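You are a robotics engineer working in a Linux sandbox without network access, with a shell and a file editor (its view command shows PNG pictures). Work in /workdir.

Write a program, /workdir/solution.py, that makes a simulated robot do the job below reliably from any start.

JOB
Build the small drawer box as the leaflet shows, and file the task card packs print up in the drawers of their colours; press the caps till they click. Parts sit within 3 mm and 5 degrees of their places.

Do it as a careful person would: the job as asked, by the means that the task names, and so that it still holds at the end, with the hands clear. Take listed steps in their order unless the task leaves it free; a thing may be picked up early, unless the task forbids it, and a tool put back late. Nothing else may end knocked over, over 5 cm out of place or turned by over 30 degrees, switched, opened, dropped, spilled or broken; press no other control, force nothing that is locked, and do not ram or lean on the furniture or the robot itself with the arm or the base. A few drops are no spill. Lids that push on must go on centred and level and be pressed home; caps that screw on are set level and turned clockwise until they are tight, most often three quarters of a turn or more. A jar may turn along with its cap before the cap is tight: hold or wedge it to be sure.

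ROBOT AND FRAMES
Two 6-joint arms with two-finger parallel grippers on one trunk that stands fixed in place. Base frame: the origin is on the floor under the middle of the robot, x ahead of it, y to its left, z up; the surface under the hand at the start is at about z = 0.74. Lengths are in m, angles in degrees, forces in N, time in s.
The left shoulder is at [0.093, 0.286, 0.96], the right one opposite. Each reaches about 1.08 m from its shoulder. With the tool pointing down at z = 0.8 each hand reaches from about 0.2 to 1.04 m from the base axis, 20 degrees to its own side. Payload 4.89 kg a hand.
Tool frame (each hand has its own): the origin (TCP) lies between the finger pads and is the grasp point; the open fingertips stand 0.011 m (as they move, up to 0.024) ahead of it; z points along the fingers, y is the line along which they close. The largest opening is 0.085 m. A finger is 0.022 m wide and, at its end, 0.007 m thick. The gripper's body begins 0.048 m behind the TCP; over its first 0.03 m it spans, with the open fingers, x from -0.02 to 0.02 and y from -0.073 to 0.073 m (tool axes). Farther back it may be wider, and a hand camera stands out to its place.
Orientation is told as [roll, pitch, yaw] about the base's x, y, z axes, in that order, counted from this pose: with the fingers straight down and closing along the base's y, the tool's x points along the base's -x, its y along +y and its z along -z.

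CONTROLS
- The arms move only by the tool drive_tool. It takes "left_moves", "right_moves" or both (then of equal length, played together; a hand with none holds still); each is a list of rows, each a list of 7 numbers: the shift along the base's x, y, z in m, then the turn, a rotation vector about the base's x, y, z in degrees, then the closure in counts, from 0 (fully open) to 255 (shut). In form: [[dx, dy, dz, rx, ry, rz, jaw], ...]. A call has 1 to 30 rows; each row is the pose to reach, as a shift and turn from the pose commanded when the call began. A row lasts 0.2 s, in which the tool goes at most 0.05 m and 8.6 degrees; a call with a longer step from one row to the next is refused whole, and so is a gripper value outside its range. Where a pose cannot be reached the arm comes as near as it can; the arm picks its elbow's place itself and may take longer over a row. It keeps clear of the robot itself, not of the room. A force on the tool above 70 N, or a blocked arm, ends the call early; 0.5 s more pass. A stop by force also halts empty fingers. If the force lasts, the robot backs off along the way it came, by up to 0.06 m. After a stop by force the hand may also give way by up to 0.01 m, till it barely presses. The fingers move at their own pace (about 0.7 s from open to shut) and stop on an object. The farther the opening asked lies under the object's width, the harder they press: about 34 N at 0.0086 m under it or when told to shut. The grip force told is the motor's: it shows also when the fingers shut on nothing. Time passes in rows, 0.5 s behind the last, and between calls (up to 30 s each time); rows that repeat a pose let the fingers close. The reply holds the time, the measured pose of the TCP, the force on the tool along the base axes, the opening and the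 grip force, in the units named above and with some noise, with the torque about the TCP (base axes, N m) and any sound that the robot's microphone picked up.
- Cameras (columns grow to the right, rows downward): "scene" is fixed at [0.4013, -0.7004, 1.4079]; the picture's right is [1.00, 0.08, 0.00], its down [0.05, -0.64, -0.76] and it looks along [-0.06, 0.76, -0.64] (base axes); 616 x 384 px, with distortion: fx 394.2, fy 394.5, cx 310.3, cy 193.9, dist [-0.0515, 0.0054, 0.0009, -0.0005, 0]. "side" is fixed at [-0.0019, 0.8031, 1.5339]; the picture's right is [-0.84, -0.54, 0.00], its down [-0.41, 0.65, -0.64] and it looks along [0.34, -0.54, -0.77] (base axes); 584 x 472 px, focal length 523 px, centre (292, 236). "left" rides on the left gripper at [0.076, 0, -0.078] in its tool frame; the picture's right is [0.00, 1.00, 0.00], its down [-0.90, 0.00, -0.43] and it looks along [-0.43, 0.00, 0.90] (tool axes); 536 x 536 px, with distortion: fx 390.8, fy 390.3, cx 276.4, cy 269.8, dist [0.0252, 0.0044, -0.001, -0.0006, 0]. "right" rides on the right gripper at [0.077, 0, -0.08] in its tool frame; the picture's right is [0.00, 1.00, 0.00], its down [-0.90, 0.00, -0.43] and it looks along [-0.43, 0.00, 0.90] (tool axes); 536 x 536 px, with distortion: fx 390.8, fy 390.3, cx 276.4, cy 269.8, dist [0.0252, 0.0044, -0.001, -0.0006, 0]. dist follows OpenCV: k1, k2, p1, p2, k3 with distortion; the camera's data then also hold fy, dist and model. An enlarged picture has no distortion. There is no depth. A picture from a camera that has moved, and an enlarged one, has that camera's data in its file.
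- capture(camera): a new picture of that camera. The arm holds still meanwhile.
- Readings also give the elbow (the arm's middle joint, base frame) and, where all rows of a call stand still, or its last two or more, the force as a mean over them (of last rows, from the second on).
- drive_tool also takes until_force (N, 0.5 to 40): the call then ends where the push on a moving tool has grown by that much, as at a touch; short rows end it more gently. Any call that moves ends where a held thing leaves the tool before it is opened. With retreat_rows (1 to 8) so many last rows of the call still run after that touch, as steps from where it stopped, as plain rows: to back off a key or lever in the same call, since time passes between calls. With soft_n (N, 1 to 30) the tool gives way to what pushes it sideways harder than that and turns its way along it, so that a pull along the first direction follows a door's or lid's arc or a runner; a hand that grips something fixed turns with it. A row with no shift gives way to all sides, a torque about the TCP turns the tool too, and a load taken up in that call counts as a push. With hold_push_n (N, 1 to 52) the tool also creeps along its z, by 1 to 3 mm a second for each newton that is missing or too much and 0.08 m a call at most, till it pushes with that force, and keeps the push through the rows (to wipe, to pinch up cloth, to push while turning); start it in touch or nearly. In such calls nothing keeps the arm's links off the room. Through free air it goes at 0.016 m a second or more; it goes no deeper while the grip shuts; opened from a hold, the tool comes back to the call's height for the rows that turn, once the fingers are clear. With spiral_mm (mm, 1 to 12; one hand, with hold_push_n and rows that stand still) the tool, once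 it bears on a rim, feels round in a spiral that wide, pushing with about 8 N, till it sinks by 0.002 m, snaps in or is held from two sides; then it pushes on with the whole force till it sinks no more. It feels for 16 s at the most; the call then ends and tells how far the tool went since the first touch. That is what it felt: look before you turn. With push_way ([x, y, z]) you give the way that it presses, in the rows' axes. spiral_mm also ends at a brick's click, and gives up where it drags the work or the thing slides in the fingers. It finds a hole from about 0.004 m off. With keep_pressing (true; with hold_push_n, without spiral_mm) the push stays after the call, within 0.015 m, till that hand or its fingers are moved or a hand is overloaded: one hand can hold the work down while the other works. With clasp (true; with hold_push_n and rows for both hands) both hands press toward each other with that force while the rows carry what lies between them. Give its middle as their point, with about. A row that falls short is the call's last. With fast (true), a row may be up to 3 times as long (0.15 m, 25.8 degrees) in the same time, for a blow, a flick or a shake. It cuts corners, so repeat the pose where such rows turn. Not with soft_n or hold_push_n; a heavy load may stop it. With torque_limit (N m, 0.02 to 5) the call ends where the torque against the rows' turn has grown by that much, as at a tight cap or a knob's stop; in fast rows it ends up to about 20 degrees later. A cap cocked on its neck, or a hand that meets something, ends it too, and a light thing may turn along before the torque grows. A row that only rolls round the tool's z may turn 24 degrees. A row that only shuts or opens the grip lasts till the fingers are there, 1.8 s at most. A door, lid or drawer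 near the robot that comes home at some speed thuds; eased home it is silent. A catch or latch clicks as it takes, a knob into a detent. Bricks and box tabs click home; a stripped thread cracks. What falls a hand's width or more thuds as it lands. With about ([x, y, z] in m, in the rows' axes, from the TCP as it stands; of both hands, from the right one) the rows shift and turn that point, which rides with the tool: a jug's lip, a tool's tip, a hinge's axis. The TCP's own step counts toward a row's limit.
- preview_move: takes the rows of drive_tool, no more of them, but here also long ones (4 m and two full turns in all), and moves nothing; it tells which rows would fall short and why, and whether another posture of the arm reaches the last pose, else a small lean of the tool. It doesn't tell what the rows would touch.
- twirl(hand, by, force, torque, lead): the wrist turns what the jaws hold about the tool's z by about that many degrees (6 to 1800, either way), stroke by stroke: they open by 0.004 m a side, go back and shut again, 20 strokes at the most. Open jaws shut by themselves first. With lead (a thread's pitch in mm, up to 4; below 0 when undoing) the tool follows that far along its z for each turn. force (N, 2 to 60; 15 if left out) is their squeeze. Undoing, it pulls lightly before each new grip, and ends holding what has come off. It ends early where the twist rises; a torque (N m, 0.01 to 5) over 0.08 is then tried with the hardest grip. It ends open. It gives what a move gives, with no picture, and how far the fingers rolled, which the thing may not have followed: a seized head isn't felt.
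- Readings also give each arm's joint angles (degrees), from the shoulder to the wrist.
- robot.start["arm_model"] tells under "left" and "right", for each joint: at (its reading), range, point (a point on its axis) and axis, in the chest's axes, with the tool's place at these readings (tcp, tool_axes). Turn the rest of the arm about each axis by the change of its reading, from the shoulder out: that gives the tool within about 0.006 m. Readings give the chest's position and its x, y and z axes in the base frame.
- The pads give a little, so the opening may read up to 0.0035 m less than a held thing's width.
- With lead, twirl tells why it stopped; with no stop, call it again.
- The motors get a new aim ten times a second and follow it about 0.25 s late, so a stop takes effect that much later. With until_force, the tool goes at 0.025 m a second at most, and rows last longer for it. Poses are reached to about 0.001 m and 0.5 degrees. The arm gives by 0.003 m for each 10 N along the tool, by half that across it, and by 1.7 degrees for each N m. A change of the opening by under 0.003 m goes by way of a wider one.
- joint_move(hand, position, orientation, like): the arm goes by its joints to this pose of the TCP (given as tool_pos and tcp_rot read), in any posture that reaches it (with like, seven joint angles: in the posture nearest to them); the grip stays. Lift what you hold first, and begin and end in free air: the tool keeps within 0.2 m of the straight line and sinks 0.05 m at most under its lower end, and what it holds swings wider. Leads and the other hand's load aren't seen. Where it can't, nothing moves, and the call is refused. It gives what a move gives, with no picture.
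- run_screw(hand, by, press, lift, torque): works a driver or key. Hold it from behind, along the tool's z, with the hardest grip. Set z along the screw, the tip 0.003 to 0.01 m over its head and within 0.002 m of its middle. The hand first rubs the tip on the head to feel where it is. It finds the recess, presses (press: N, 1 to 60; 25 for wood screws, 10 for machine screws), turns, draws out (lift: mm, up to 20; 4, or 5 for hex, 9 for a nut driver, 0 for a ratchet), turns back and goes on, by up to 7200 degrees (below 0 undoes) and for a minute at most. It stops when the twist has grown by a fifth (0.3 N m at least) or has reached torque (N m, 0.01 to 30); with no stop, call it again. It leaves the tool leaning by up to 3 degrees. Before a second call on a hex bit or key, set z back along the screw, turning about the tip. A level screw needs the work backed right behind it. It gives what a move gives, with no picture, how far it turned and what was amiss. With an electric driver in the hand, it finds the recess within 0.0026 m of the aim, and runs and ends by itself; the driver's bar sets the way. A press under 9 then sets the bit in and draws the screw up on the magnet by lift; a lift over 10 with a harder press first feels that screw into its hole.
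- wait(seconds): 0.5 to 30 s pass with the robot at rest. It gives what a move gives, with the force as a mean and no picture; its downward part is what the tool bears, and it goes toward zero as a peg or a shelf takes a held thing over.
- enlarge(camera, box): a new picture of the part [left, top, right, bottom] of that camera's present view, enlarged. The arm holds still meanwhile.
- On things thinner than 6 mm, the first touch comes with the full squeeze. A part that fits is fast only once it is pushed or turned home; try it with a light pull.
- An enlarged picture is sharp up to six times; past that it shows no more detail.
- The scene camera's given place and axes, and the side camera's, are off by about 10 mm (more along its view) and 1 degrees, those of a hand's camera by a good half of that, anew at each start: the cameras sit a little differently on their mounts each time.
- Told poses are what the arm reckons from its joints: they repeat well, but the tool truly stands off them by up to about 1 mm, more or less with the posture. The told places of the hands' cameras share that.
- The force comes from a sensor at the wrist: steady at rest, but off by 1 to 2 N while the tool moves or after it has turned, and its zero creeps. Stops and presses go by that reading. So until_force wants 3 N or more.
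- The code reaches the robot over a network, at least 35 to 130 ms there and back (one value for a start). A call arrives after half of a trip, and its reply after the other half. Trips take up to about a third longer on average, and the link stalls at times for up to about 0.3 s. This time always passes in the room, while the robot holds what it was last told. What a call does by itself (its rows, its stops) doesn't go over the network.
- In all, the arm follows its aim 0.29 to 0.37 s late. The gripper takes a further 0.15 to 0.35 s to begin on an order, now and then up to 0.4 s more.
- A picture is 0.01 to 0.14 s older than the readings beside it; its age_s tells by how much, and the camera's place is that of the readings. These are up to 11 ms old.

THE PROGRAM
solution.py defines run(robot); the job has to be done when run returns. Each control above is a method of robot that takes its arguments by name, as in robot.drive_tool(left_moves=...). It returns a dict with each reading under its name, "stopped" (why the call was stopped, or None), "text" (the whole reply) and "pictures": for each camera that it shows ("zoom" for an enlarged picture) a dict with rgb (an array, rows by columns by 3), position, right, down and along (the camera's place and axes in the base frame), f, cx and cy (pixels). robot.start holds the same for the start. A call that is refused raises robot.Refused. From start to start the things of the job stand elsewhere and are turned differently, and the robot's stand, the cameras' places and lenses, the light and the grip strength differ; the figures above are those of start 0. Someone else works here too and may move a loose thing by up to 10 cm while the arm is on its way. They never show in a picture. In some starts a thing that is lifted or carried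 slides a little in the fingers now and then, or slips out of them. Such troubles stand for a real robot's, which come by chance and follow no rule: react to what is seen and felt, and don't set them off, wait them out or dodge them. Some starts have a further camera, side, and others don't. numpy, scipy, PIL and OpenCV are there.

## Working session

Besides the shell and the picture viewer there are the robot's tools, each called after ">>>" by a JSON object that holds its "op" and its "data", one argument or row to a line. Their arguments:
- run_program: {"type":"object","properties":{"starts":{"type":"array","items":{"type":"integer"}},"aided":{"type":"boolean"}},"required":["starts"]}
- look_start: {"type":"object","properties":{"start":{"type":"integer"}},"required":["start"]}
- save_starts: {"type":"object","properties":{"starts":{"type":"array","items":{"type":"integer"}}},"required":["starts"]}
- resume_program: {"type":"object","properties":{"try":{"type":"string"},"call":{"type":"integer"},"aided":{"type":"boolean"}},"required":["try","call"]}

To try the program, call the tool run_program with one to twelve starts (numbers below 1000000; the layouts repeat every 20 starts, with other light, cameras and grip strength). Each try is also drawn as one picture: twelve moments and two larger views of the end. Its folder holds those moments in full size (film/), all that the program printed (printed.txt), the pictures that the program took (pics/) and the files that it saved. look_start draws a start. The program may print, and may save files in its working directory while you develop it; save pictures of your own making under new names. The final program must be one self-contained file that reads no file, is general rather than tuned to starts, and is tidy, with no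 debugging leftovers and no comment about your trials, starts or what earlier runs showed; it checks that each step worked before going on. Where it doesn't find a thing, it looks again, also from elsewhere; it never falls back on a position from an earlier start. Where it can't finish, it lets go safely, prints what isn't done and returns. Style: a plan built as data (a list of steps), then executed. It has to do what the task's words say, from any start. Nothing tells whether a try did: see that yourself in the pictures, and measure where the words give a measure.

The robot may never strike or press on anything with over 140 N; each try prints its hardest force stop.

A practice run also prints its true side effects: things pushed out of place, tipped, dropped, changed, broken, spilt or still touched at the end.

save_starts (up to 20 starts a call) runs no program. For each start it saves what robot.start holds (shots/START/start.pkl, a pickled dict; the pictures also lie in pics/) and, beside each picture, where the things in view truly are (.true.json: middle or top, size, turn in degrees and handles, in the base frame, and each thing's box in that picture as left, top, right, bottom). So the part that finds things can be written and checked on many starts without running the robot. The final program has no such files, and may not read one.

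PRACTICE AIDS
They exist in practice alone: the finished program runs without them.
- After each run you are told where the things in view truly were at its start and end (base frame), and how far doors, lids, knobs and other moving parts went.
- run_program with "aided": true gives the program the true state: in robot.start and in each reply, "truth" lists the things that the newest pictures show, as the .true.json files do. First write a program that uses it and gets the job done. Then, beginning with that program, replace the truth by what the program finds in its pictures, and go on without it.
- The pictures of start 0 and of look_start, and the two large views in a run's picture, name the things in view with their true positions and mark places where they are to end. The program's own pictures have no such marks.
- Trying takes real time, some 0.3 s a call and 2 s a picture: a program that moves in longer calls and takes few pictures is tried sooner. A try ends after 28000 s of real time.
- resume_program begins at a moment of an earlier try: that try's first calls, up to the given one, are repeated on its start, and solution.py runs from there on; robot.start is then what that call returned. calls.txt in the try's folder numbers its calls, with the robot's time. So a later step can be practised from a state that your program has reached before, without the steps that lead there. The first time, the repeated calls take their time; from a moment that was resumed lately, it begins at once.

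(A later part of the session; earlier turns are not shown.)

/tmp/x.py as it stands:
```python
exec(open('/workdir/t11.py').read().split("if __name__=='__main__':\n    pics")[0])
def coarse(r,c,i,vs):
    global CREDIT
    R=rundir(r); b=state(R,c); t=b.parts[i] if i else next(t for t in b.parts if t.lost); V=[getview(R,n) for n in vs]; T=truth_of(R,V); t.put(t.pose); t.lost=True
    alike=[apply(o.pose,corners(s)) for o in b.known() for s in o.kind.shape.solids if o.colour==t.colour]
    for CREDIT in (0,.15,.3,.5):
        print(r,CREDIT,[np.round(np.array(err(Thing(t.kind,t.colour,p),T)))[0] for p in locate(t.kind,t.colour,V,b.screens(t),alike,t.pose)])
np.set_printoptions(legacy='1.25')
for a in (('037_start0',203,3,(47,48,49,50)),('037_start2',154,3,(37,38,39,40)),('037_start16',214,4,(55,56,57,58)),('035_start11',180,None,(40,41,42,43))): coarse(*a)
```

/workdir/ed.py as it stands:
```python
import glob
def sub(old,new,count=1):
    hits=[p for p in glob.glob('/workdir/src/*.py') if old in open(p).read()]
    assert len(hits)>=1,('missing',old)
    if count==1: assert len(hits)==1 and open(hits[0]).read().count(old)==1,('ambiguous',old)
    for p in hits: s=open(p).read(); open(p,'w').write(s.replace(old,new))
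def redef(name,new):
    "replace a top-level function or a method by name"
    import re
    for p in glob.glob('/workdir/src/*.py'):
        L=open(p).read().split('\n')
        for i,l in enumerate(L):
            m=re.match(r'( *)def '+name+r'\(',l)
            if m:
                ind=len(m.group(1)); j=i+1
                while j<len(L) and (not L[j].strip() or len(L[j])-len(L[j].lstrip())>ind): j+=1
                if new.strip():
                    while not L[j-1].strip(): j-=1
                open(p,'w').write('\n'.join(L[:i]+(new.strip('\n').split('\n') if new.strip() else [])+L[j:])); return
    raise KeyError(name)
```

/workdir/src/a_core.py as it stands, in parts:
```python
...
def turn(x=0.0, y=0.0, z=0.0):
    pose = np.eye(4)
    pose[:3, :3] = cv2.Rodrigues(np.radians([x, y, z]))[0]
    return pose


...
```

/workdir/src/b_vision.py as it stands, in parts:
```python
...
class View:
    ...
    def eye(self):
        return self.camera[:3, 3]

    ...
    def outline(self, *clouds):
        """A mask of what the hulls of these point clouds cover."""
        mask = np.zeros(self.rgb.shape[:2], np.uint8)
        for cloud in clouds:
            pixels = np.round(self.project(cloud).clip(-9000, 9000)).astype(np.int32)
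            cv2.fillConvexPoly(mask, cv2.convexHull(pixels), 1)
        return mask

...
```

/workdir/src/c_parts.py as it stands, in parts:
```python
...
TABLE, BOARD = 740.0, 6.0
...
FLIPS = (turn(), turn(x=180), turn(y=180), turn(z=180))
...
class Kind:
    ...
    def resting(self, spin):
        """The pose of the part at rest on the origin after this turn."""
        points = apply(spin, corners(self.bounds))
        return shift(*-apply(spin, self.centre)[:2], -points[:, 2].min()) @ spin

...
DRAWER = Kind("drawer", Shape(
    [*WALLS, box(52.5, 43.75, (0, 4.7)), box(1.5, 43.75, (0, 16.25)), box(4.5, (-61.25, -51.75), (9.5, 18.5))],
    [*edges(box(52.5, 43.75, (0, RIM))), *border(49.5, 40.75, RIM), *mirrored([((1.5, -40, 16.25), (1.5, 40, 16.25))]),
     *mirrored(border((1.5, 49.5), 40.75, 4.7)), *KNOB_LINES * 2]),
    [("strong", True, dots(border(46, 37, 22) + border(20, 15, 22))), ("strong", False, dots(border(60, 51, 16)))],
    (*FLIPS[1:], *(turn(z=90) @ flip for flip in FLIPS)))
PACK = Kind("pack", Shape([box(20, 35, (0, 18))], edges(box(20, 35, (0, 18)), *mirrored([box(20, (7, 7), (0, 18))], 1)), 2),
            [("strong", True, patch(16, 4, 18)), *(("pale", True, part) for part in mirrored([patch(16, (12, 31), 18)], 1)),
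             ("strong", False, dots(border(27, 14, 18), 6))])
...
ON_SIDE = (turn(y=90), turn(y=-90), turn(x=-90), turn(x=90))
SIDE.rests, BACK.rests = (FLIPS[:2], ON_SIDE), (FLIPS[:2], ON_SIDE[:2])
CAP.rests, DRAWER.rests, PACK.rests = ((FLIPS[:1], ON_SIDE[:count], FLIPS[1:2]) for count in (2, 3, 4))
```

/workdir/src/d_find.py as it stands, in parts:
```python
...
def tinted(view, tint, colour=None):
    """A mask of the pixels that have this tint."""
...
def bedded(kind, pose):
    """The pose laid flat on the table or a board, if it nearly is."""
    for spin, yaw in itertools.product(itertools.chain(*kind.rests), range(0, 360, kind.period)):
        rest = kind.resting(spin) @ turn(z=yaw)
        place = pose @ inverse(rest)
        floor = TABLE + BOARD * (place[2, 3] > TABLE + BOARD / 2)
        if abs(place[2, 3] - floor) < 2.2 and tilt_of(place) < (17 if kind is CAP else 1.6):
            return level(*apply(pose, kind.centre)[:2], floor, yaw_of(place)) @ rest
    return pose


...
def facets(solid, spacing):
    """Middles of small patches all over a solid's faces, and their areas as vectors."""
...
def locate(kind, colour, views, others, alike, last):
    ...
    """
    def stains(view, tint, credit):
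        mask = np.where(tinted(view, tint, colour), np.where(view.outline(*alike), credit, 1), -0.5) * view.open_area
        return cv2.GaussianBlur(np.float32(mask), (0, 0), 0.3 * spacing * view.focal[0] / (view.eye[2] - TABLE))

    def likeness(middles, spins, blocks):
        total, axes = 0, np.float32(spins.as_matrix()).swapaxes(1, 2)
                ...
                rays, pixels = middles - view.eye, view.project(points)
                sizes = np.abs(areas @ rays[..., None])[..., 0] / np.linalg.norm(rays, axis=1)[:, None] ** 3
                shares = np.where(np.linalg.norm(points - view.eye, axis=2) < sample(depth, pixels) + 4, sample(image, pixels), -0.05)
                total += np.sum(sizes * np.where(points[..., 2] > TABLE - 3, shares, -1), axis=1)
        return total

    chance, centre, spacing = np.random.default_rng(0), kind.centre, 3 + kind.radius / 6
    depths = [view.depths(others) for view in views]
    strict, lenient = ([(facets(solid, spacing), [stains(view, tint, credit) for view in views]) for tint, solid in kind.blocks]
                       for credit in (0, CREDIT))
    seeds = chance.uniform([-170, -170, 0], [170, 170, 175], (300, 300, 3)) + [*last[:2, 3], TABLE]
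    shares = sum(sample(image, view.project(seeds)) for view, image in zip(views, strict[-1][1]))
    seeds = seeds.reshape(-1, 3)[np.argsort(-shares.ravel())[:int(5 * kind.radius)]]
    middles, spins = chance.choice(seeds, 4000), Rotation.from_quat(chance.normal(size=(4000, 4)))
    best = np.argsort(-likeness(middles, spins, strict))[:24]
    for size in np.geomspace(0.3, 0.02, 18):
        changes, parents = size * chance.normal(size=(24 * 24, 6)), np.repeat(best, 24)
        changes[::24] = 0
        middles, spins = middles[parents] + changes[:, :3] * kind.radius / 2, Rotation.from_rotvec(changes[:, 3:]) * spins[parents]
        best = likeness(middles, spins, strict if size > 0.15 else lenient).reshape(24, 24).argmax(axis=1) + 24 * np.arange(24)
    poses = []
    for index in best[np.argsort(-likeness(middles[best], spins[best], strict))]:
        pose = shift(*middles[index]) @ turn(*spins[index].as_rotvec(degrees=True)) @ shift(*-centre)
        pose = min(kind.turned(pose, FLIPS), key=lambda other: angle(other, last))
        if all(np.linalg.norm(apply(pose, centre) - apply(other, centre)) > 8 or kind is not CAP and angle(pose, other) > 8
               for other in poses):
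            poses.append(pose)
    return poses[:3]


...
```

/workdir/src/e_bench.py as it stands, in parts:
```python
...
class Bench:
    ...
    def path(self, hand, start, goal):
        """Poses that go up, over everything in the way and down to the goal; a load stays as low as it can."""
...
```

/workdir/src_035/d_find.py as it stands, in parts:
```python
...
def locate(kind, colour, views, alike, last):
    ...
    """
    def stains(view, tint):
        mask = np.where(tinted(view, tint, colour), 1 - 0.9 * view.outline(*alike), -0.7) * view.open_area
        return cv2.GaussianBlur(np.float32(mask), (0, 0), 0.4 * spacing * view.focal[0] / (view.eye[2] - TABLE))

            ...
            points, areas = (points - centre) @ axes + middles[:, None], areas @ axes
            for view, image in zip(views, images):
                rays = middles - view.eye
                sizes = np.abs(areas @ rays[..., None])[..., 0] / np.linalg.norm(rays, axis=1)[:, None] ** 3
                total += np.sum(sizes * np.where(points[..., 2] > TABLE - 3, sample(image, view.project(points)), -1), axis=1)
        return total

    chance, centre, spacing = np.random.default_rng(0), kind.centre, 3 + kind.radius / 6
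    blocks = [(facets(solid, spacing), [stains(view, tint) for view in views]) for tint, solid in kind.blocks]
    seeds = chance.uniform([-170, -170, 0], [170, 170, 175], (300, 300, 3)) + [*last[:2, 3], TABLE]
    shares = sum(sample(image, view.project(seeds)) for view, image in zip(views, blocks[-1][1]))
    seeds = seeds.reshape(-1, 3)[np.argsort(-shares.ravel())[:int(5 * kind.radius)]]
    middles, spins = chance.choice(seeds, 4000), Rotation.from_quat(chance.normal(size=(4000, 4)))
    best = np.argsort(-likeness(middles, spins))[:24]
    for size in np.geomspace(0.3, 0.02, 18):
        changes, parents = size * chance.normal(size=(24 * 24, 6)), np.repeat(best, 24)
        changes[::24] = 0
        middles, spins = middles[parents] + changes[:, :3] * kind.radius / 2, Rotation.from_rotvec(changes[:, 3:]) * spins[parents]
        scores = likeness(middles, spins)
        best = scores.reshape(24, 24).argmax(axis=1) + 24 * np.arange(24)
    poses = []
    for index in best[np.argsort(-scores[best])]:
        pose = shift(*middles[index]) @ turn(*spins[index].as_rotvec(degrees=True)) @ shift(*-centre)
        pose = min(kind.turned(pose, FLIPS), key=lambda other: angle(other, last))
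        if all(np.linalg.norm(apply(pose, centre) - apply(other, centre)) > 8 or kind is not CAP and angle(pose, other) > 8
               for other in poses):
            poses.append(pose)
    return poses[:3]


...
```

```bash
cd /workdir; cat > /tmp/e.py <<'EOF'
import sys; sys.path.insert(0,'/workdir')
from ed import *
sub('''        mask = np.where(tinted(view, tint, colour), np.where(view.outline(*alike), credit, 1), -0.5) * view.open_area
        return cv2.GaussianBlur(np.float32(mask), (0, 0), 0.3 * spacing * view.focal[0] / (view.eye[2] - TABLE))

    def likeness(middles, spins, blocks):''','''        scale = view.focal[0] / (view.eye[2] - TABLE)
        mask = cv2.morphologyEx(np.uint8(tinted(view, tint, colour)), cv2.MORPH_CLOSE, np.ones([int(CREDIT * scale) | 1] * 2))
        mask = np.where(mask, 1 - view.outline(*alike), -0.5) * view.open_area
        return cv2.GaussianBlur(np.float32(mask), (0, 0), 0.3 * spacing * scale)

    def likeness(middles, spins):''')
sub('def stains(view, tint, credit):','def stains(view, tint):')
sub('''    strict, lenient = ([(facets(solid, spacing), [stains(view, tint, credit) for view in views]) for tint, solid in kind.blocks]
                       for credit in (0, CREDIT))''','''    blocks = [(facets(solid, spacing), [stains(view, tint) for view in views]) for tint, solid in kind.blocks]''')
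sub('zip(views, strict[-1][1])','zip(views, blocks[-1][1])')
sub('np.argsort(-likeness(middles, spins, strict))[:24]','np.argsort(-likeness(middles, spins))[:24]')
sub('''        best = likeness(middles, spins, strict if size > 0.15 else lenient).reshape(24, 24)''','''        scores = likeness(middles, spins)
        best = scores.reshape(24, 24)''')
sub('best[np.argsort(-likeness(middles[best], spins[best], strict))]','best[np.argsort(-scores[best])]')
sub('''CAP.rests, DRAWER.rests, PACK.rests = ((FLIPS[:1], ON_SIDE[:count], FLIPS[1:2]) for count in (2, 3, 4))''',
'''CAP.rests, DRAWER.rests, PACK.rests = ((FLIPS[:1], sides, FLIPS[1:2]) for sides in (
    [turn(y=90) @ turn(z=roll) for roll in range(0, 360, 30)], ON_SIDE[:3], ON_SIDE))''')
sub('''    for spin, yaw in itertools.product(itertools.chain(*kind.rests), range(0, 360, kind.period)):
        rest = kind.resting(spin) @ turn(z=yaw)
''','''    for rest in map(kind.resting, itertools.chain(*kind.rests)):
''')
EOF
python3 /tmp/e.py; sed -i 's/(0,.15,.3,.5)/(0,8,14)/' /tmp/x.py; python3 /tmp/x.py & python3 t13.py > /tmp/o.txt; wait; sed -n 7,15p /tmp/o.txt | grep -v '{'
```

```text
037_start0 0 [33.0, 19.0, 34.0]
037_start0 8 [16.0, 9.0, 21.0]
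037_start0 14 [14.0, 3.0, 33.0]
037_start2 0 [28.0, 33.0, 23.0]
037_start2 8 [9.0, 14.0, 16.0]
037_start2 14 [9.0, 17.0, 19.0]
037_start16 0 [4.0, 12.0, 15.0]
037_start16 8 [4.0, 7.0, 12.0]
037_start16 14 [9.0, 18.0, 27.0]
035_start11 0 [13.0, 18.0, 22.0]
035_start11 8 [15.0, 11.0, 25.0]
035_start11 14 [18.0, 14.0, 17.0]
037_start1 cap [507. 110. 761.   0. 180.   0.] places [[490.0, 267.0], [586.0, 255.0], [467.0, 279.0]] grips 252
  ways 0  ways 20  ways 20  8s
037_start13 cap [714. 557. 745.  79.  37. -43.] places [[710.0, 553.0], [734.0, 553.0], [687.0, 553.0]] grips 252
  ways 0  ways 6  ways 0  2s
037_start13 cap [445.  84. 888.  -0.   0. 150.] places [[416.0, -30.0], [393.0, -42.0], [369.0, -30.0]] grips 252
  ways 20  ways 20  ways 0  15s
```

```bash
cd /workdir && ls && wc -l src/*.py && grep -n "CREDIT" src/*.py && cat build.sh && head -2 extra.py
```

```text
__pycache__
build.sh
cal.py
cal2.py
dev.py
devtail.py
dims.py
e1.py
e2.py
ed.py
extra.py
fails.sh
fing.py
fl.sh
grid.py
harness.py
held.py
lg.sh
m2.py
m3.py
m4.py
m5.py
m6.py
meas1.py
mkstate.py
mock.py
mont.py
off.py
pics
runs
sf.py
shots
smoke.py
solution.py
src
src_023
src_025
src_026mid
src_027
src_035
st
start0
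t1.py
t10.py
t11.py
t12.py
t13.py
t2.py
t3.py
t4.py
t5.py
t6.py
t7.py
t8.py
t9.py
tab.py
tr.py
v
x0.py
   262 src/a_core.py
   320 src/b_vision.py
   219 src/c_parts.py
   246 src/d_find.py
   412 src/e_bench.py
   572 src/f_job.py
  2031 total
src/d_find.py:159:        mask = cv2.morphologyEx(np.uint8(tinted(view, tint, colour)), cv2.MORPH_CLOSE, np.ones([int(CREDIT * scale) | 1] * 2))
#!/bin/bash
# usage: build.sh final | build.sh dev "skip1,skip2"
cd /workdir; cat src/*.py > solution.py
if [ "$1" != final ]; then cat devtail.py >> solution.py; echo "SKIP=[w for w in '$2'.split(',') if w]" >> solution.py; [ -f extra.py ] && cat extra.py >> solution.py; fi
python3 -m py_compile solution.py && wc -l solution.py
SEED=0; KROWS={'side panel':(8,14)}
SCEN=[(['yellow','pink','blue','plate','cap','centre','shut'],{'side panel':1,'drawer':1,'pack':1}),(['panel','green','yellow','pink','blue'],{'frame':1,'top plate':1,'cap':1})]
```

```bash
cd /workdir && cat src/a_core.py src/b_vision.py
```

```text
"""Builds the card drawer box and files the task card packs in it.

Lengths are in mm and angles in degrees; poses are 4 x 4 matrices in the base frame.
"""
import itertools
from collections import Counter
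from dataclasses import dataclass, field
from functools import cached_property, lru_cache

import cv2
import numpy as np
from scipy.optimize import least_squares
from scipy.spatial.transform import Rotation

# ---------------------------------------------------------------- poses


def shift(x=0.0, y=0.0, z=0.0):
    pose = np.eye(4)
    pose[:3, 3] = x, y, z
    return pose


def turn(x=0.0, y=0.0, z=0.0):
    pose = np.eye(4)
    pose[:3, :3] = cv2.Rodrigues(np.radians([x, y, z]))[0]
    return pose


def inverse(pose):
    return np.linalg.inv(pose)


def apply(pose, points):
    return np.asarray(points, float) @ pose[:3, :3].T + pose[:3, 3]


def unit(vectors):
    return vectors / np.maximum(np.linalg.norm(vectors, axis=-1, keepdims=True), 1e-9)


def wrap(angle, period=360.0):
    return (angle + period / 2) % period - period / 2


def rotation_of(pose):
    return Rotation.from_matrix(pose[:3, :3]).as_rotvec(degrees=True)


def yaw_of(pose):
    return np.degrees(np.arctan2(pose[1, 0] - pose[0, 1], pose[0, 0] + pose[1, 1]))


def tilt_of(pose):
    return np.degrees(np.arccos(np.clip(pose[2, 2], -1, 1)))


def level(x, y, z, yaw=0.0):
    return shift(x, y, z) @ turn(z=yaw)


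def raised(pose, height):
    return shift(z=height) @ pose


def backed(tool, way):
    """The tool drawn back upward, within the plane of its pads."""
    return tool @ shift(*way * unit(tool[2, :3] * [1, 0, 1]))


def distance(a, b):
    return np.linalg.norm(a[:3, 3] - b[:3, 3])


def angle(a, b):
    return np.linalg.norm(rotation_of(a @ inverse(b)))


def between(a, b, step, swing):
    """Poses on the straight way from a to b, at most step and swing apart."""
    move, spin = b[:3, 3] - a[:3, 3], rotation_of(inverse(a) @ b)
    count = int(max(np.linalg.norm(move) / step, np.linalg.norm(spin) / swing)) + 1
    return [shift(*move * k / count) @ a @ turn(*spin * k / count) for k in range(1, count + 1)]


def through(stations, step, swing):
    """Poses on straight ways from station to station, with a pause at each."""
    return [pose for a, b in zip(stations, stations[1:]) for pose in (*between(a, b, step, swing), b)]


# ---------------------------------------------------------------- hands

DOWN = turn(y=180)
FULL_GAP = 85.3
CAMERA_LEAN = 25.5
CAMERA_MOUNT = shift(77, 0, -80) @ turn(y=-CAMERA_LEAN) @ turn(z=90)


class Setback(Exception):
    """A step did not work out; it may be tried again."""


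def tool_pose(x, y, z, yaw=0.0, lean=0.0):
    """The tool pointing down; a positive lean takes the wrist away from the camera's side."""
    return shift(x, y, z) @ turn(z=yaw) @ turn(y=lean) @ DOWN


def fingertip(gap):
    """How far the fingertips stand ahead of the tool's origin at this opening."""
    return np.sqrt(57.5 ** 2 - (gap / 2 - 5.7) ** 2) - 33.1


def skin(solid, spacing):
    """Points all over a solid's faces."""
    spans = [np.linspace(a, b, int(np.ceil((b - a) / spacing)) + 1) for a, b in solid.T]
    points = np.array(list(itertools.product(*spans)))
    return points[((points == solid[0]) | (points == solid[1])).any(axis=1)]


@lru_cache(maxsize=None)
def gripper_points(gap):
    """Points on the fingers, the gripper's body and the camera, in the tool's frame."""
    y, z = gap / 2, fingertip(gap)
    finger = np.vstack([skin(box(11, (y, y + 7.5), (z, z - 38)), 6), skin(box(8, (y, y + 15), (z - 20, z - 45)), 9),
                        skin(box(14, (y, y + 30), (z - 45, z - 62)), 12), skin(box(20, (0, 64 + gap / 9), (z - 64, -90)), 14)])
    body = [box(45, 45, (-85, -200)), box((-52, 0), 20, (-65, -105)), box((60, 105), 22, (-70, -115))]
    return np.vstack([finger, finger * [1, -1, 1], *(skin(solid, 18) for solid in body)])


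class Hand:
    """One arm with its gripper and camera."""

    def __init__(self, robot, name):
        self.robot, self.name = robot, name
        self.side = 1 if name == "left" else -1
        self.base = np.array([60.0, 420.0 * self.side])
        self.rest = tool_pose(290, 850 * self.side, 1080, 40 * self.side)
        self.mount = CAMERA_MOUNT
        self.white = np.ones(3)
        self.lens = robot.start["pictures"][name]
        self.jaw, self.load, self.source, self.clicks = 0, None, None, 0
        self.read(robot.start)

    def read(self, reply):
        self.pose = shift(*np.multiply(reply[self.name + "_tool_pos"], 1000))
        spin = Rotation.from_euler("xyz", reply[self.name + "_tcp_rot"], degrees=True)
        self.pose[:3, :3] = spin.as_matrix() @ DOWN[:3, :3]
        self.gap = reply[self.name + "_finger_gap"] * 1000
        self.force = np.array(reply[self.name + "_wrist_force"])
        self.stopped, self.text = reply["stopped"], reply["text"]
        heard = str(reply.get("heard"))
        self.clicks += heard.count("snap") - heard.count("pop")

    def rows(self, poses):
        rows, spin = [], np.zeros(3)
        for pose in poses:
            short = rotation_of(pose @ inverse(self.pose))
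            spin = min(short, short - 360 * unit(short), key=lambda way: np.linalg.norm(way - spin))
            rows.append([*(pose[:3, 3] - self.pose[:3, 3]) / 1000, *spin, self.jaw])
        return {self.name + "_moves": np.round(rows, 6).tolist()}

    def drive(self, poses, **options):
        """Plays one row for each pose, till they are done or the robot stops."""
        poses = list(poses)
        while poses:
            count = next((k for k, pose in enumerate(poses[:30]) if angle(pose, self.pose) > 170), 30)
            lead_in = between(self.pose, poses[0], 49.5, 8.5)[:-1]
            if lead_in:
                poses = lead_in + poses
                continue
            self.read(self.robot.drive_tool(**self.rows(poses[:count]), **options))
            last, poses = poses[:count][-1], poses[count:]
            if f"{self.name} hand out of reach" in self.text and (distance(last, self.pose) > 8 or angle(last, self.pose) > 3):
                raise Setback(f"the {self.name} hand fell short")
            if self.stopped and "left the tool" in self.stopped:
                raise Setback(f"something slipped out of the {self.name} hand")
            if self.stopped and not options:
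                raise Setback(f"the {self.name} hand was {self.stopped}")
            if self.stopped:
                return

    def move(self, pose, step=45.0, rest=2, **options):
        self.drive(between(self.pose, pose, step, 8) + [pose] * rest, **options)

    def set_gap(self, gap):
        """Sets the opening that the next rows ask for."""
        self.jaw = round(float(np.interp(gap, [0, 18.4, 42.3, 65.2, FULL_GAP], [255, 200, 130, 60, 0])))

    def grip(self, gap):
        self.set_gap(gap)
        self.drive([self.pose])

    def rise(self, height):
        """Draws back upward and then opens fully."""
        self.move(backed(self.pose, height), step=25, rest=0)
        self.grip(FULL_GAP)

    def joints(self, pose):
        """Points along the wrist and the near end of the forearm."""
        heading = np.radians(self.heading(pose))
        across, wrist = np.array([-np.sin(heading), np.cos(heading), 0]), apply(pose, [0, 0, -240])
        knuckle = wrist - 100 * unit(np.cross(pose[:3, 2], across))
        return np.array([wrist, knuckle, *(knuckle + across * self.side * out for out in (65, 130))])

    def body(self, pose, gap):
        """Points on the gripper and the wrist with the tool in this pose."""
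        housings = self.joints(pose)[:, None] + 65 * unit(skin(box(1, 1, 1), 1))
        return np.vstack([apply(pose, gripper_points(round(gap))), *housings])

    def heading(self, pose):
        """The tool's yaw at which the wrist joint is in the middle of its range."""
        x, y = apply(pose, [0, 0, -240])[:2] - self.base
        return np.degrees(np.arctan2(y, x) + self.side * np.arcsin(min(1.0, 133 / np.hypot(x, y))))

    def wrist(self, pose):
        return wrap(yaw_of(pose @ DOWN) - self.heading(pose))

    def reaches(self, pose):
        wrist = apply(pose, [0, 0, -240])
        return (np.interp(wrist[2], [1010, 1190], [285, 210]) < np.linalg.norm(wrist[:2] - self.base)
                and np.linalg.norm(wrist[:2] - [130, -410 * self.side]) > 240
                and np.linalg.norm(wrist - [*self.base, 960]) < 855 and abs(self.wrist(pose)) < 168)

    def swing(self, a, b):
        """Poses from a to b that turn the way the wrist allows and keep off the arm's own base.

        A held thing turns about its own middle.
        """
        pivot = shift(*apply(self.load.offset, self.load.kind.middle)) if self.load else np.eye(4)
        yaws = [self.heading(pose) + self.wrist(pose) for pose in (a, b)]
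        leans = [rotation_of(turn(z=-yaw) @ pose @ DOWN) for yaw, pose in zip(yaws, (a, b))]
        start, end = (a @ pivot)[:3, 3], (b @ pivot)[:3, 3]
        nearest = min(290, *(np.linalg.norm(apply(pose, [0, 0, -240])[:2] - self.base) for pose in (a, b)))
        count = int(max(distance(a, b) / 42, (abs(yaws[1] - yaws[0]) + np.linalg.norm(leans[1] - leans[0])) / 8.3)) + 1
        poses = [a]
        for share in np.arange(1, count + 1) / count:
            yaw, lean = yaws[0] + share * (yaws[1] - yaws[0]), leans[0] + share * (leans[1] - leans[0])
            pose = level(*start + share * (end - start), yaw) @ turn(*lean) @ DOWN @ inverse(pivot)
            out = apply(pose, [0, 0, -240])[:2] - self.base
            poses += between(poses[-1], shift(*out * max(0, nearest / np.linalg.norm(out) - 1)) @ pose, 49, 8.4)
        return poses[1:]

    def follows(self, poses):
        """Whether the arm can go through these poses from where it is."""
        try:
            return "fall short" not in self.robot.preview_move(**self.rows(poses[::-(len(poses) // 30 + 1)][::-1]))["text"]
        except self.robot.Refused:
            return True

    def look(self, points=None):
        """A picture from where the hand is, enlarged round these points if there are any."""
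        if points is not None:
            local = apply(inverse(self.pose @ self.mount), points)
            pixels = local[:, :2] / np.maximum(local[:, 2:], 1) * self.lens["f"] + [self.lens["cx"], self.lens["cy"]]
            size = len(self.lens["rgb"])
            low, high = pixels.min(axis=0).clip(0, size), pixels.max(axis=0).clip(0, size)
            width = int(max(*(high - low), size / 5))
            if width < 0.85 * size:
                left, top = ((low + high - width) / 2).clip(0, size - width).astype(int).tolist()
                reply = self.robot.enlarge(camera=self.name, box=[left, top, left + width, top + width])
                return View(self, reply["pictures"]["zoom"])
        return View(self, self.robot.capture(camera=self.name)["pictures"][self.name])


# ---------------------------------------------------------------- shapes

def box(x, y, z):
    """A solid given by its span along each axis; a single number spans both ways from zero."""
    return np.array([sorted(span) if np.ndim(span) else (-span, span) for span in (x, y, z)], float).T


def corners(solid):
    return np.array(list(itertools.product(*solid.T)))


def edges(*solids):
    lines = {(tuple(a), tuple(b)) for solid in solids for a, b in itertools.combinations(corners(solid), 2)
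             if np.count_nonzero(a != b) == 1}
    return sorted(lines)


def ring(x, y, z, radius, count=12):
    points = [(x + radius * np.cos(a), y + radius * np.sin(a), z) for a in np.linspace(0, 2 * np.pi, count + 1)]
    return list(zip(points, points[1:]))


def clearances(solids, points):
    """How far each point is from the nearest solid; below zero inside one."""
    beyond = np.abs(points[:, None] - solids.mean(axis=1)) - (solids[:, 1] - solids[:, 0]) / 2
    return (np.linalg.norm(beyond.clip(0), axis=2) + beyond.max(axis=2).clip(None, 0)).min(axis=1)


class Shape:
    """Solids that take up room and hide what is behind them, and the edges to look for.

    Contours are lines that show only where they form the outline.
    """

    def __init__(self, solids, lines, spacing=3.0, contours=()):
        self.solids = np.sort(np.reshape(solids, (-1, 2, 3)), axis=1)
        points, tangents, sharp = [], [], []
        for index, (a, b) in enumerate(np.array([*lines, *contours], float)):
            count = max(1, round(np.linalg.norm(b - a) / spacing))
            points += [a + (b - a) * (k + 0.5) / count for k in range(count)]
            tangents += [unit(b - a)] * count
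            sharp += [index < len(lines)] * count
        self.points, self.tangents, self.sharp = np.array(points), np.array(tangents), np.array(sharp)

    def meets(self, pose, eye, points):
        """After what share of the way from the eye to each point a solid is met."""
        eye, points = apply(inverse(pose), eye), apply(inverse(pose), points)
        rays = (points - eye)[..., None, :] + 1e-9
        low, high = (self.solids[:, 0] + 0.02 - eye) / rays, (self.solids[:, 1] - 0.02 - eye) / rays
        enter, leave = np.minimum(low, high).max(axis=-1), np.maximum(low, high).min(axis=-1)
        return enter.min(axis=-1, where=(enter < leave) & (leave > 0), initial=np.inf)

    def hides(self, pose, eye, points):
        return self.meets(pose, eye, points) < 1


# ---------------------------------------------------------------- pictures

def sample(image, pixels):
    return cv2.remap(image, pixels.astype(np.float32), None, cv2.INTER_LINEAR, borderMode=cv2.BORDER_REPLICATE)


class View:
    """A picture of a hand's camera, free of distortion, with the tool's pose at that moment."""

    def __init__(self, hand, picture):
        self.hand, self.tool, self.gap = hand, hand.pose.copy(), hand.gap
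        self.focal = np.array([picture["f"], picture.get("fy", picture["f"])])
        self.centre = np.array([picture["cx"], picture["cy"]]) - 0.5
        self.rgb = np.asarray(picture["rgb"], np.float32)
        self.size = np.array(self.rgb.shape[1::-1])
        if picture.get("dist") is not None:
            lens = np.eye(3)
            lens[[0, 1], [0, 1]], lens[:2, 2] = self.focal, self.centre
            maps = cv2.initUndistortRectifyMap(lens, np.array(picture["dist"], float), None, lens,
                                               tuple(self.size.tolist()), cv2.CV_32FC1)
            self.rgb = cv2.remap(self.rgb, *maps, cv2.INTER_CUBIC, borderMode=cv2.BORDER_REPLICATE).clip(0, 255)
        self.tone = cv2.GaussianBlur(self.rgb, (0, 0), 0.7)

    @property
    def camera(self):
        return self.tool @ self.hand.mount

    @property
    def eye(self):
        return self.camera[:3, 3]

    @cached_property
    def shades(self):
        """Hue, strength of colour and lightness, measured against the table."""
        return cv2.split(cv2.cvtColor(np.float32(self.tone / self.hand.white), cv2.COLOR_RGB2HSV))

    @cached_property
    def steepness(self):
        """A weight for each pixel that is high where it looks straight down past the fingers."""
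        rays = self.rays(np.dstack(np.meshgrid(*map(np.arange, self.size))))
        return np.float32(np.clip(-rays[..., 2], 0, 1) ** 8 * self.open_area)

    def project(self, points):
        local = apply(inverse(self.camera), points)
        return local[..., :2] / np.maximum(local[..., 2:], 1) * self.focal + self.centre

    def rays(self, pixels):
        flat = (np.asarray(pixels, float) - self.centre) / self.focal
        return unit(np.concatenate([flat, np.ones_like(flat[..., :1])], axis=-1) @ self.camera[:3, :3].T)

    def at_height(self, pixels, z):
        rays = self.rays(pixels)
        return self.eye + rays * (z - self.eye[2]) / np.minimum(rays[..., 2:], -1e-3)

    def depths(self, shapes):
        """How far each pixel sees before one of these placed shapes is in the way."""
        coarse = np.dstack(np.meshgrid(*((np.arange(100) + 0.5) * size / 100 for size in self.size)))
        ahead = self.eye + self.rays(coarse)
        depths = np.min([shape.meets(pose, self.eye, ahead) for shape, pose in shapes], axis=0)
        return cv2.resize(np.float32(depths.clip(0, 2000)), self.size.tolist(), interpolation=cv2.INTER_NEAREST)

    def outline(self, *clouds):
        """A mask of what the hulls of these point clouds cover."""
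        mask = np.zeros(self.rgb.shape[:2], np.uint8)
        for cloud in clouds:
            pixels = np.round(self.project(cloud).clip(-9000, 9000)).astype(np.int32)
            cv2.fillConvexPoly(mask, cv2.convexHull(pixels), 1)
        return mask

    @cached_property
    def open_area(self):
        """A mask of the picture without its border and the hand's own fingers, which have no colour."""
        y, z = self.gap / 2, fingertip(self.gap)
        pad = corners(box(12, (y - 0.8, y + 8.5), (z + 1, z - 39)))
        back = corners(box(9, (y, y + 16), (z - 8, z - 45)))
        link = np.vstack([corners(box(15, (y - 1, y + 20), (z - 35, -45))), corners(box(15, (y - 4, 80), (z - 44, -50)))])
        mask = 1 - self.outline(*(apply(self.tool, part * [1, side, 1]) for part in (pad, back, link) for side in (1, -1)))
        coloured = np.ptp(self.tone, axis=2) > np.maximum(0.35 * self.tone.max(axis=2), 14)
        mask |= cv2.erode(np.uint8(coloured), np.ones((9, 9), np.uint8))
        mask[:4], mask[-4:], mask[:, :4], mask[:, -4:] = 0, 0, 0, 0
        return mask

    def edge_table(self, pixels, normals, reach):
        """For half-pixel steps along each normal: where the nearest colour edge is, and how clear."""
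        steps = np.arange(-2 * reach, 2 * reach + 1) / 2
        line = pixels[:, None] + steps[None, :, None] * normals[:, None]
        along = normals[:, None, ::-1] * [1, -1]
        colour = np.mean([sample(self.tone, line + k * along) for k in (-2, -1, 0, 1, 2)], axis=0)
        light = cv2.blur(colour.mean(axis=2), (11, 1))
        slope = np.linalg.norm(np.gradient(colour, axis=1), axis=2) * 2
        before, after = np.roll(slope, 1, axis=1), np.roll(slope, -1, axis=1)
        clarity = slope / (slope + 4 + 0.06 * light)
        peak = (slope > before) & (slope >= after) & (slope > 2 + 0.015 * light)
        peak &= slope > 0.3 * cv2.dilate(slope, np.ones((1, 13), np.uint8))
        peak[:, [0, -1]] = False
        place = steps + 0.25 * (after - before) / np.maximum(2 * slope - before - after, 1e-6)
        index = np.arange(len(steps))
        left = np.maximum.accumulate(np.where(peak, index, -9999), axis=1)
        right = np.minimum.accumulate(np.where(peak, index, 9999)[:, ::-1], axis=1)[:, ::-1]
        nearest = np.where(index - left <= right - index, left, right).clip(0, len(steps) - 1)
        return np.take_along_axis(np.where(peak, place, 999), nearest, 1), np.take_along_axis(clarity, nearest, 1)


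def nudge(change):
    return shift(*change[:3]) @ turn(*change[3:6])


def edge_samples(shape, pose, view, others, past_fingers):
    """The shape's edge points that this view shows, with their pixels and normals."""
    points = apply(pose, shape.points)
    pixels = view.project(points)
    along = view.project(apply(pose, shape.points + shape.tangents)) - pixels
    seen = ((pixels > 4) & (pixels < view.size - 5)).all(axis=1)
    seen &= np.abs(np.sum(unit(points - view.eye) * (shape.tangents @ pose[:3, :3].T), axis=1)) < 0.997
    if not shape.sharp.all():
        hull = cv2.convexHull(np.float32(pixels))
        depths = np.array([cv2.pointPolygonTest(hull, pixel, True) for pixel in pixels.tolist()])
        seen &= shape.sharp | (depths < 0.005 * np.ptp(pixels, axis=0).min())
    if past_fingers:
        seen &= sample(view.open_area, pixels[None])[0] > 0
    for other, place in [(shape, pose), *others]:
        seen &= ~other.hides(place, view.eye, points)
    return shape.points[seen], pixels[seen], unit(along[seen, ::-1] * [-1, 1])


@dataclass
class Fit:
    pose: np.ndarray
    support: float = 0.0
    count: int = 0
    matches: list = field(default_factory=list)

    @property
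    def evidence(self):
        """The number of edge points that were found, less twice those that were not."""
        return self.count * (3 * self.support - 2)


def fit(shape, guess, views, spread, others=(), axes=np.eye(4), past_fingers=True):
    """Moves the shape from the guess till its edges lie on those of the pictures.

    spread tells how far off the guess may be along and about the given axes of the shape.
    """
    def placed(change):
        return guess @ axes @ nudge(change * spread) @ inverse(axes)

    spread = np.maximum(np.array(spread, float), 1e-3)
    total, result = np.zeros(6), Fit(guess)
    for tries, reach, widths in ((400, 45, (4, 3, 2, 1.5, 1, 1)), (40, 10, (2, 1.5, 1, 1, 0.8)), (1, 5, (1, 0.8, 0.8, 0.8))):
        pose = placed(total)
        found = [(view, *edge_samples(shape, pose, view, others, past_fingers)) for view in views]
        found = [entry for entry in found if len(entry[1])]
        if sum(len(entry[1]) for entry in found) < 6:
            return result
        slopes = np.vstack([
            np.stack([np.sum((view.project(apply(placed(total + 0.01 * axis), points)) - pixels)
                             * normals, axis=1) * 100 for axis in np.eye(6)], axis=1)
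            for view, points, pixels, normals in found])
        places, clarity = (np.vstack(part) for part in zip(*(view.edge_table(*rest, reach) for view, _, *rest in found)))
        # One pixel, or as many as 0.3 mm take up, or as many as several views may disagree by.
        grain = np.concatenate([view.focal[0] * np.maximum(0.3 / np.linalg.norm(apply(pose, points) - view.eye, axis=1),
                                                           0.002 * (len(views) > 1)) for view, points, _, _ in found]).clip(1)

        def match(changes, width):
            rows = np.arange(0, len(slopes), 1 + len(slopes) * len(changes) // 1_500_000)
            offsets = changes @ slopes[rows].T
            columns = np.round(2 * (offsets + reach)).astype(int).clip(0, 4 * reach)
            misses = (places[rows, columns] - offsets) / grain[rows]
            return misses, clarity[rows, columns] * np.exp(-0.5 * (misses / width) ** 2)

        def best(changes, width, count):
            scores = match(changes, width)[1].mean(axis=1) - 0.004 * np.sum((total + changes) ** 2, axis=1)
            return changes[np.argsort(-scores)[:count]]

        changes = np.random.default_rng(0).normal(size=(10 * tries - 9, 6)) * (0.8 if tries > 100 else 0.25)
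        changes[0] = 0
        changes = np.vstack([changes[:1], best(changes, widths[0], tries // 5)])
        design = slopes / grain[:, None]
        products = (design[:, :, None] * design[:, None, :]).reshape(-1, 36)
        for width in widths:
            misses, weights = match(changes, width)
            normal = (weights @ products).reshape(-1, 6, 6) + np.eye(6)
            changes = changes + np.linalg.solve(normal, ((weights * misses) @ design - total - changes)[..., None])[..., 0]
        change = best(changes, widths[-1], 1)
        misses = match(change, 1)[0][0]
        total = total + change[0]
        good, offsets = np.abs(misses) < 1.1, misses * grain + slopes @ change[0]
        ends = np.cumsum([len(entry[1]) for entry in found])[:-1]
        matches = [(view, points[ok], (pixels + normals * offset[:, None])[ok], normals[ok])
                   for (view, points, pixels, normals), ok, offset in zip(found, np.split(good, ends), np.split(offsets, ends))]
        result = Fit(placed(total), good.mean(), len(good), matches)
    return result


# ---------------------------------------------------------------- camera calibration

PAD = FULL_GAP / 2
PAD_LINES = [((-5, PAD, 11), (7, PAD, 11)), ((-10.9, PAD, 5), (-10.9, PAD, -12)), ((11, PAD + 1.6, 6), (11, PAD + 1.6, -23)),
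             *[((10, PAD + 0.7, 9.1), (10, PAD + 1.8, 9.1))] * 5]
PAD_EDGES = Shape([], [np.multiply(line, [1, side, 1]) for line in PAD_LINES for side in (1, -1)], spacing=0.7)


def feature_pairs(views):
    """Pixels that show the same spot, for each two views."""
    sift = cv2.SIFT_create(contrastThreshold=0.015, enable_precise_upscale=True)
    features = []
    for view in views:
        grey = view.rgb.mean(axis=2)
        grey = (grey * 220 / np.percentile(grey, 97)).clip(0, 255).astype(np.uint8)
        keys, codes = sift.detectAndCompute(grey, cv2.erode(view.open_area, np.ones((9, 9), np.uint8)))
        if len(keys) > 8:
            features.append((view, np.array([key.pt for key in keys]), codes))
    pairs = []
    for (a, spots_a, codes_a), (b, spots_b, codes_b) in itertools.combinations(features, 2):
        alike = [first for first, second in cv2.BFMatcher().knnMatch(codes_a, codes_b, k=2)
                 if first.distance < 0.72 * second.distance]
        if len(alike) > 5 and np.linalg.norm(a.eye - b.eye) > 40:
            pairs.append((a, b, spots_a[[m.queryIdx for m in alike]], spots_b[[m.trainIdx for m in alike]]))
    return pairs


def ray_misses(a, b, pixels_a, pixels_b):
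    """By how many pixels the rays of two views pass each other."""
    way, rays_b = unit(b.eye - a.eye), b.rays(pixels_b)
    plane_a, plane_b = np.cross(way, a.rays(pixels_a)), np.cross(way, rays_b)
    return a.focal[0] * np.sum(plane_a * rays_b, axis=1) / np.sqrt(np.sum(plane_a ** 2 + plane_b ** 2, axis=1))


def crossings(a, b, pixels_a, pixels_b):
    rays_a, rays_b = a.rays(pixels_a), b.rays(pixels_b)
    across = np.cross(rays_b, np.cross(rays_a, rays_b))
    return a.eye + rays_a * ((across @ (b.eye - a.eye)) / (np.sum(rays_a * across, axis=1) + 1e-12))[:, None]


def calibrate(hand, views):
    """Finds how the camera sits on the hand, from the open fingers and from spots seen twice.

    Gives those spots' places.
    """
    still = View(hand, {"f": views[0].focal[0], "fy": views[0].focal[1], "cx": views[0].centre[0] + 0.5,
                        "cy": views[0].centre[1] + 0.5, "rgb": np.mean([view.rgb for view in views], axis=0)})
    still.tool = np.eye(4)
    pads = max((fit(PAD_EDGES, shift(*guess), [still], (5, 5, 5, 0.3, 0.3, 0.6), past_fingers=False)
                for guess in itertools.product((0, -10, 10), (0, -10, 10), range(-20, 21, 10))), key=lambda found: found.evidence)
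    if pads.support < 0.8:
        raise Setback(f"the {hand.name} camera does not show its fingers")
    _, points, pixels, normals = pads.matches[0]
    first = hand.mount = inverse(pads.pose) @ hand.mount
    pairs = feature_pairs(views)

    def misses(change):
        hand.mount = first @ nudge(change)
        at_pads = np.sum((still.project(points) - pixels) * normals, axis=1)
        return np.concatenate([0.7 * at_pads, *(ray_misses(*pair) for pair in pairs)])

    change = np.zeros(6)
    for limit, scale in ((15, 1.5), (2, 0.4), (1, 0.3)):
        keep = [np.abs(ray_misses(*pair)) < limit for pair in pairs]
        pairs = [(a, b, at_a[ok], at_b[ok]) for (a, b, at_a, at_b), ok in zip(pairs, keep) if ok.sum() > 3]
        change = least_squares(misses, change, loss="cauchy", f_scale=scale, xtol=1e-4).x
        misses(change)
    return np.vstack([crossings(*pair) for pair in pairs])
```

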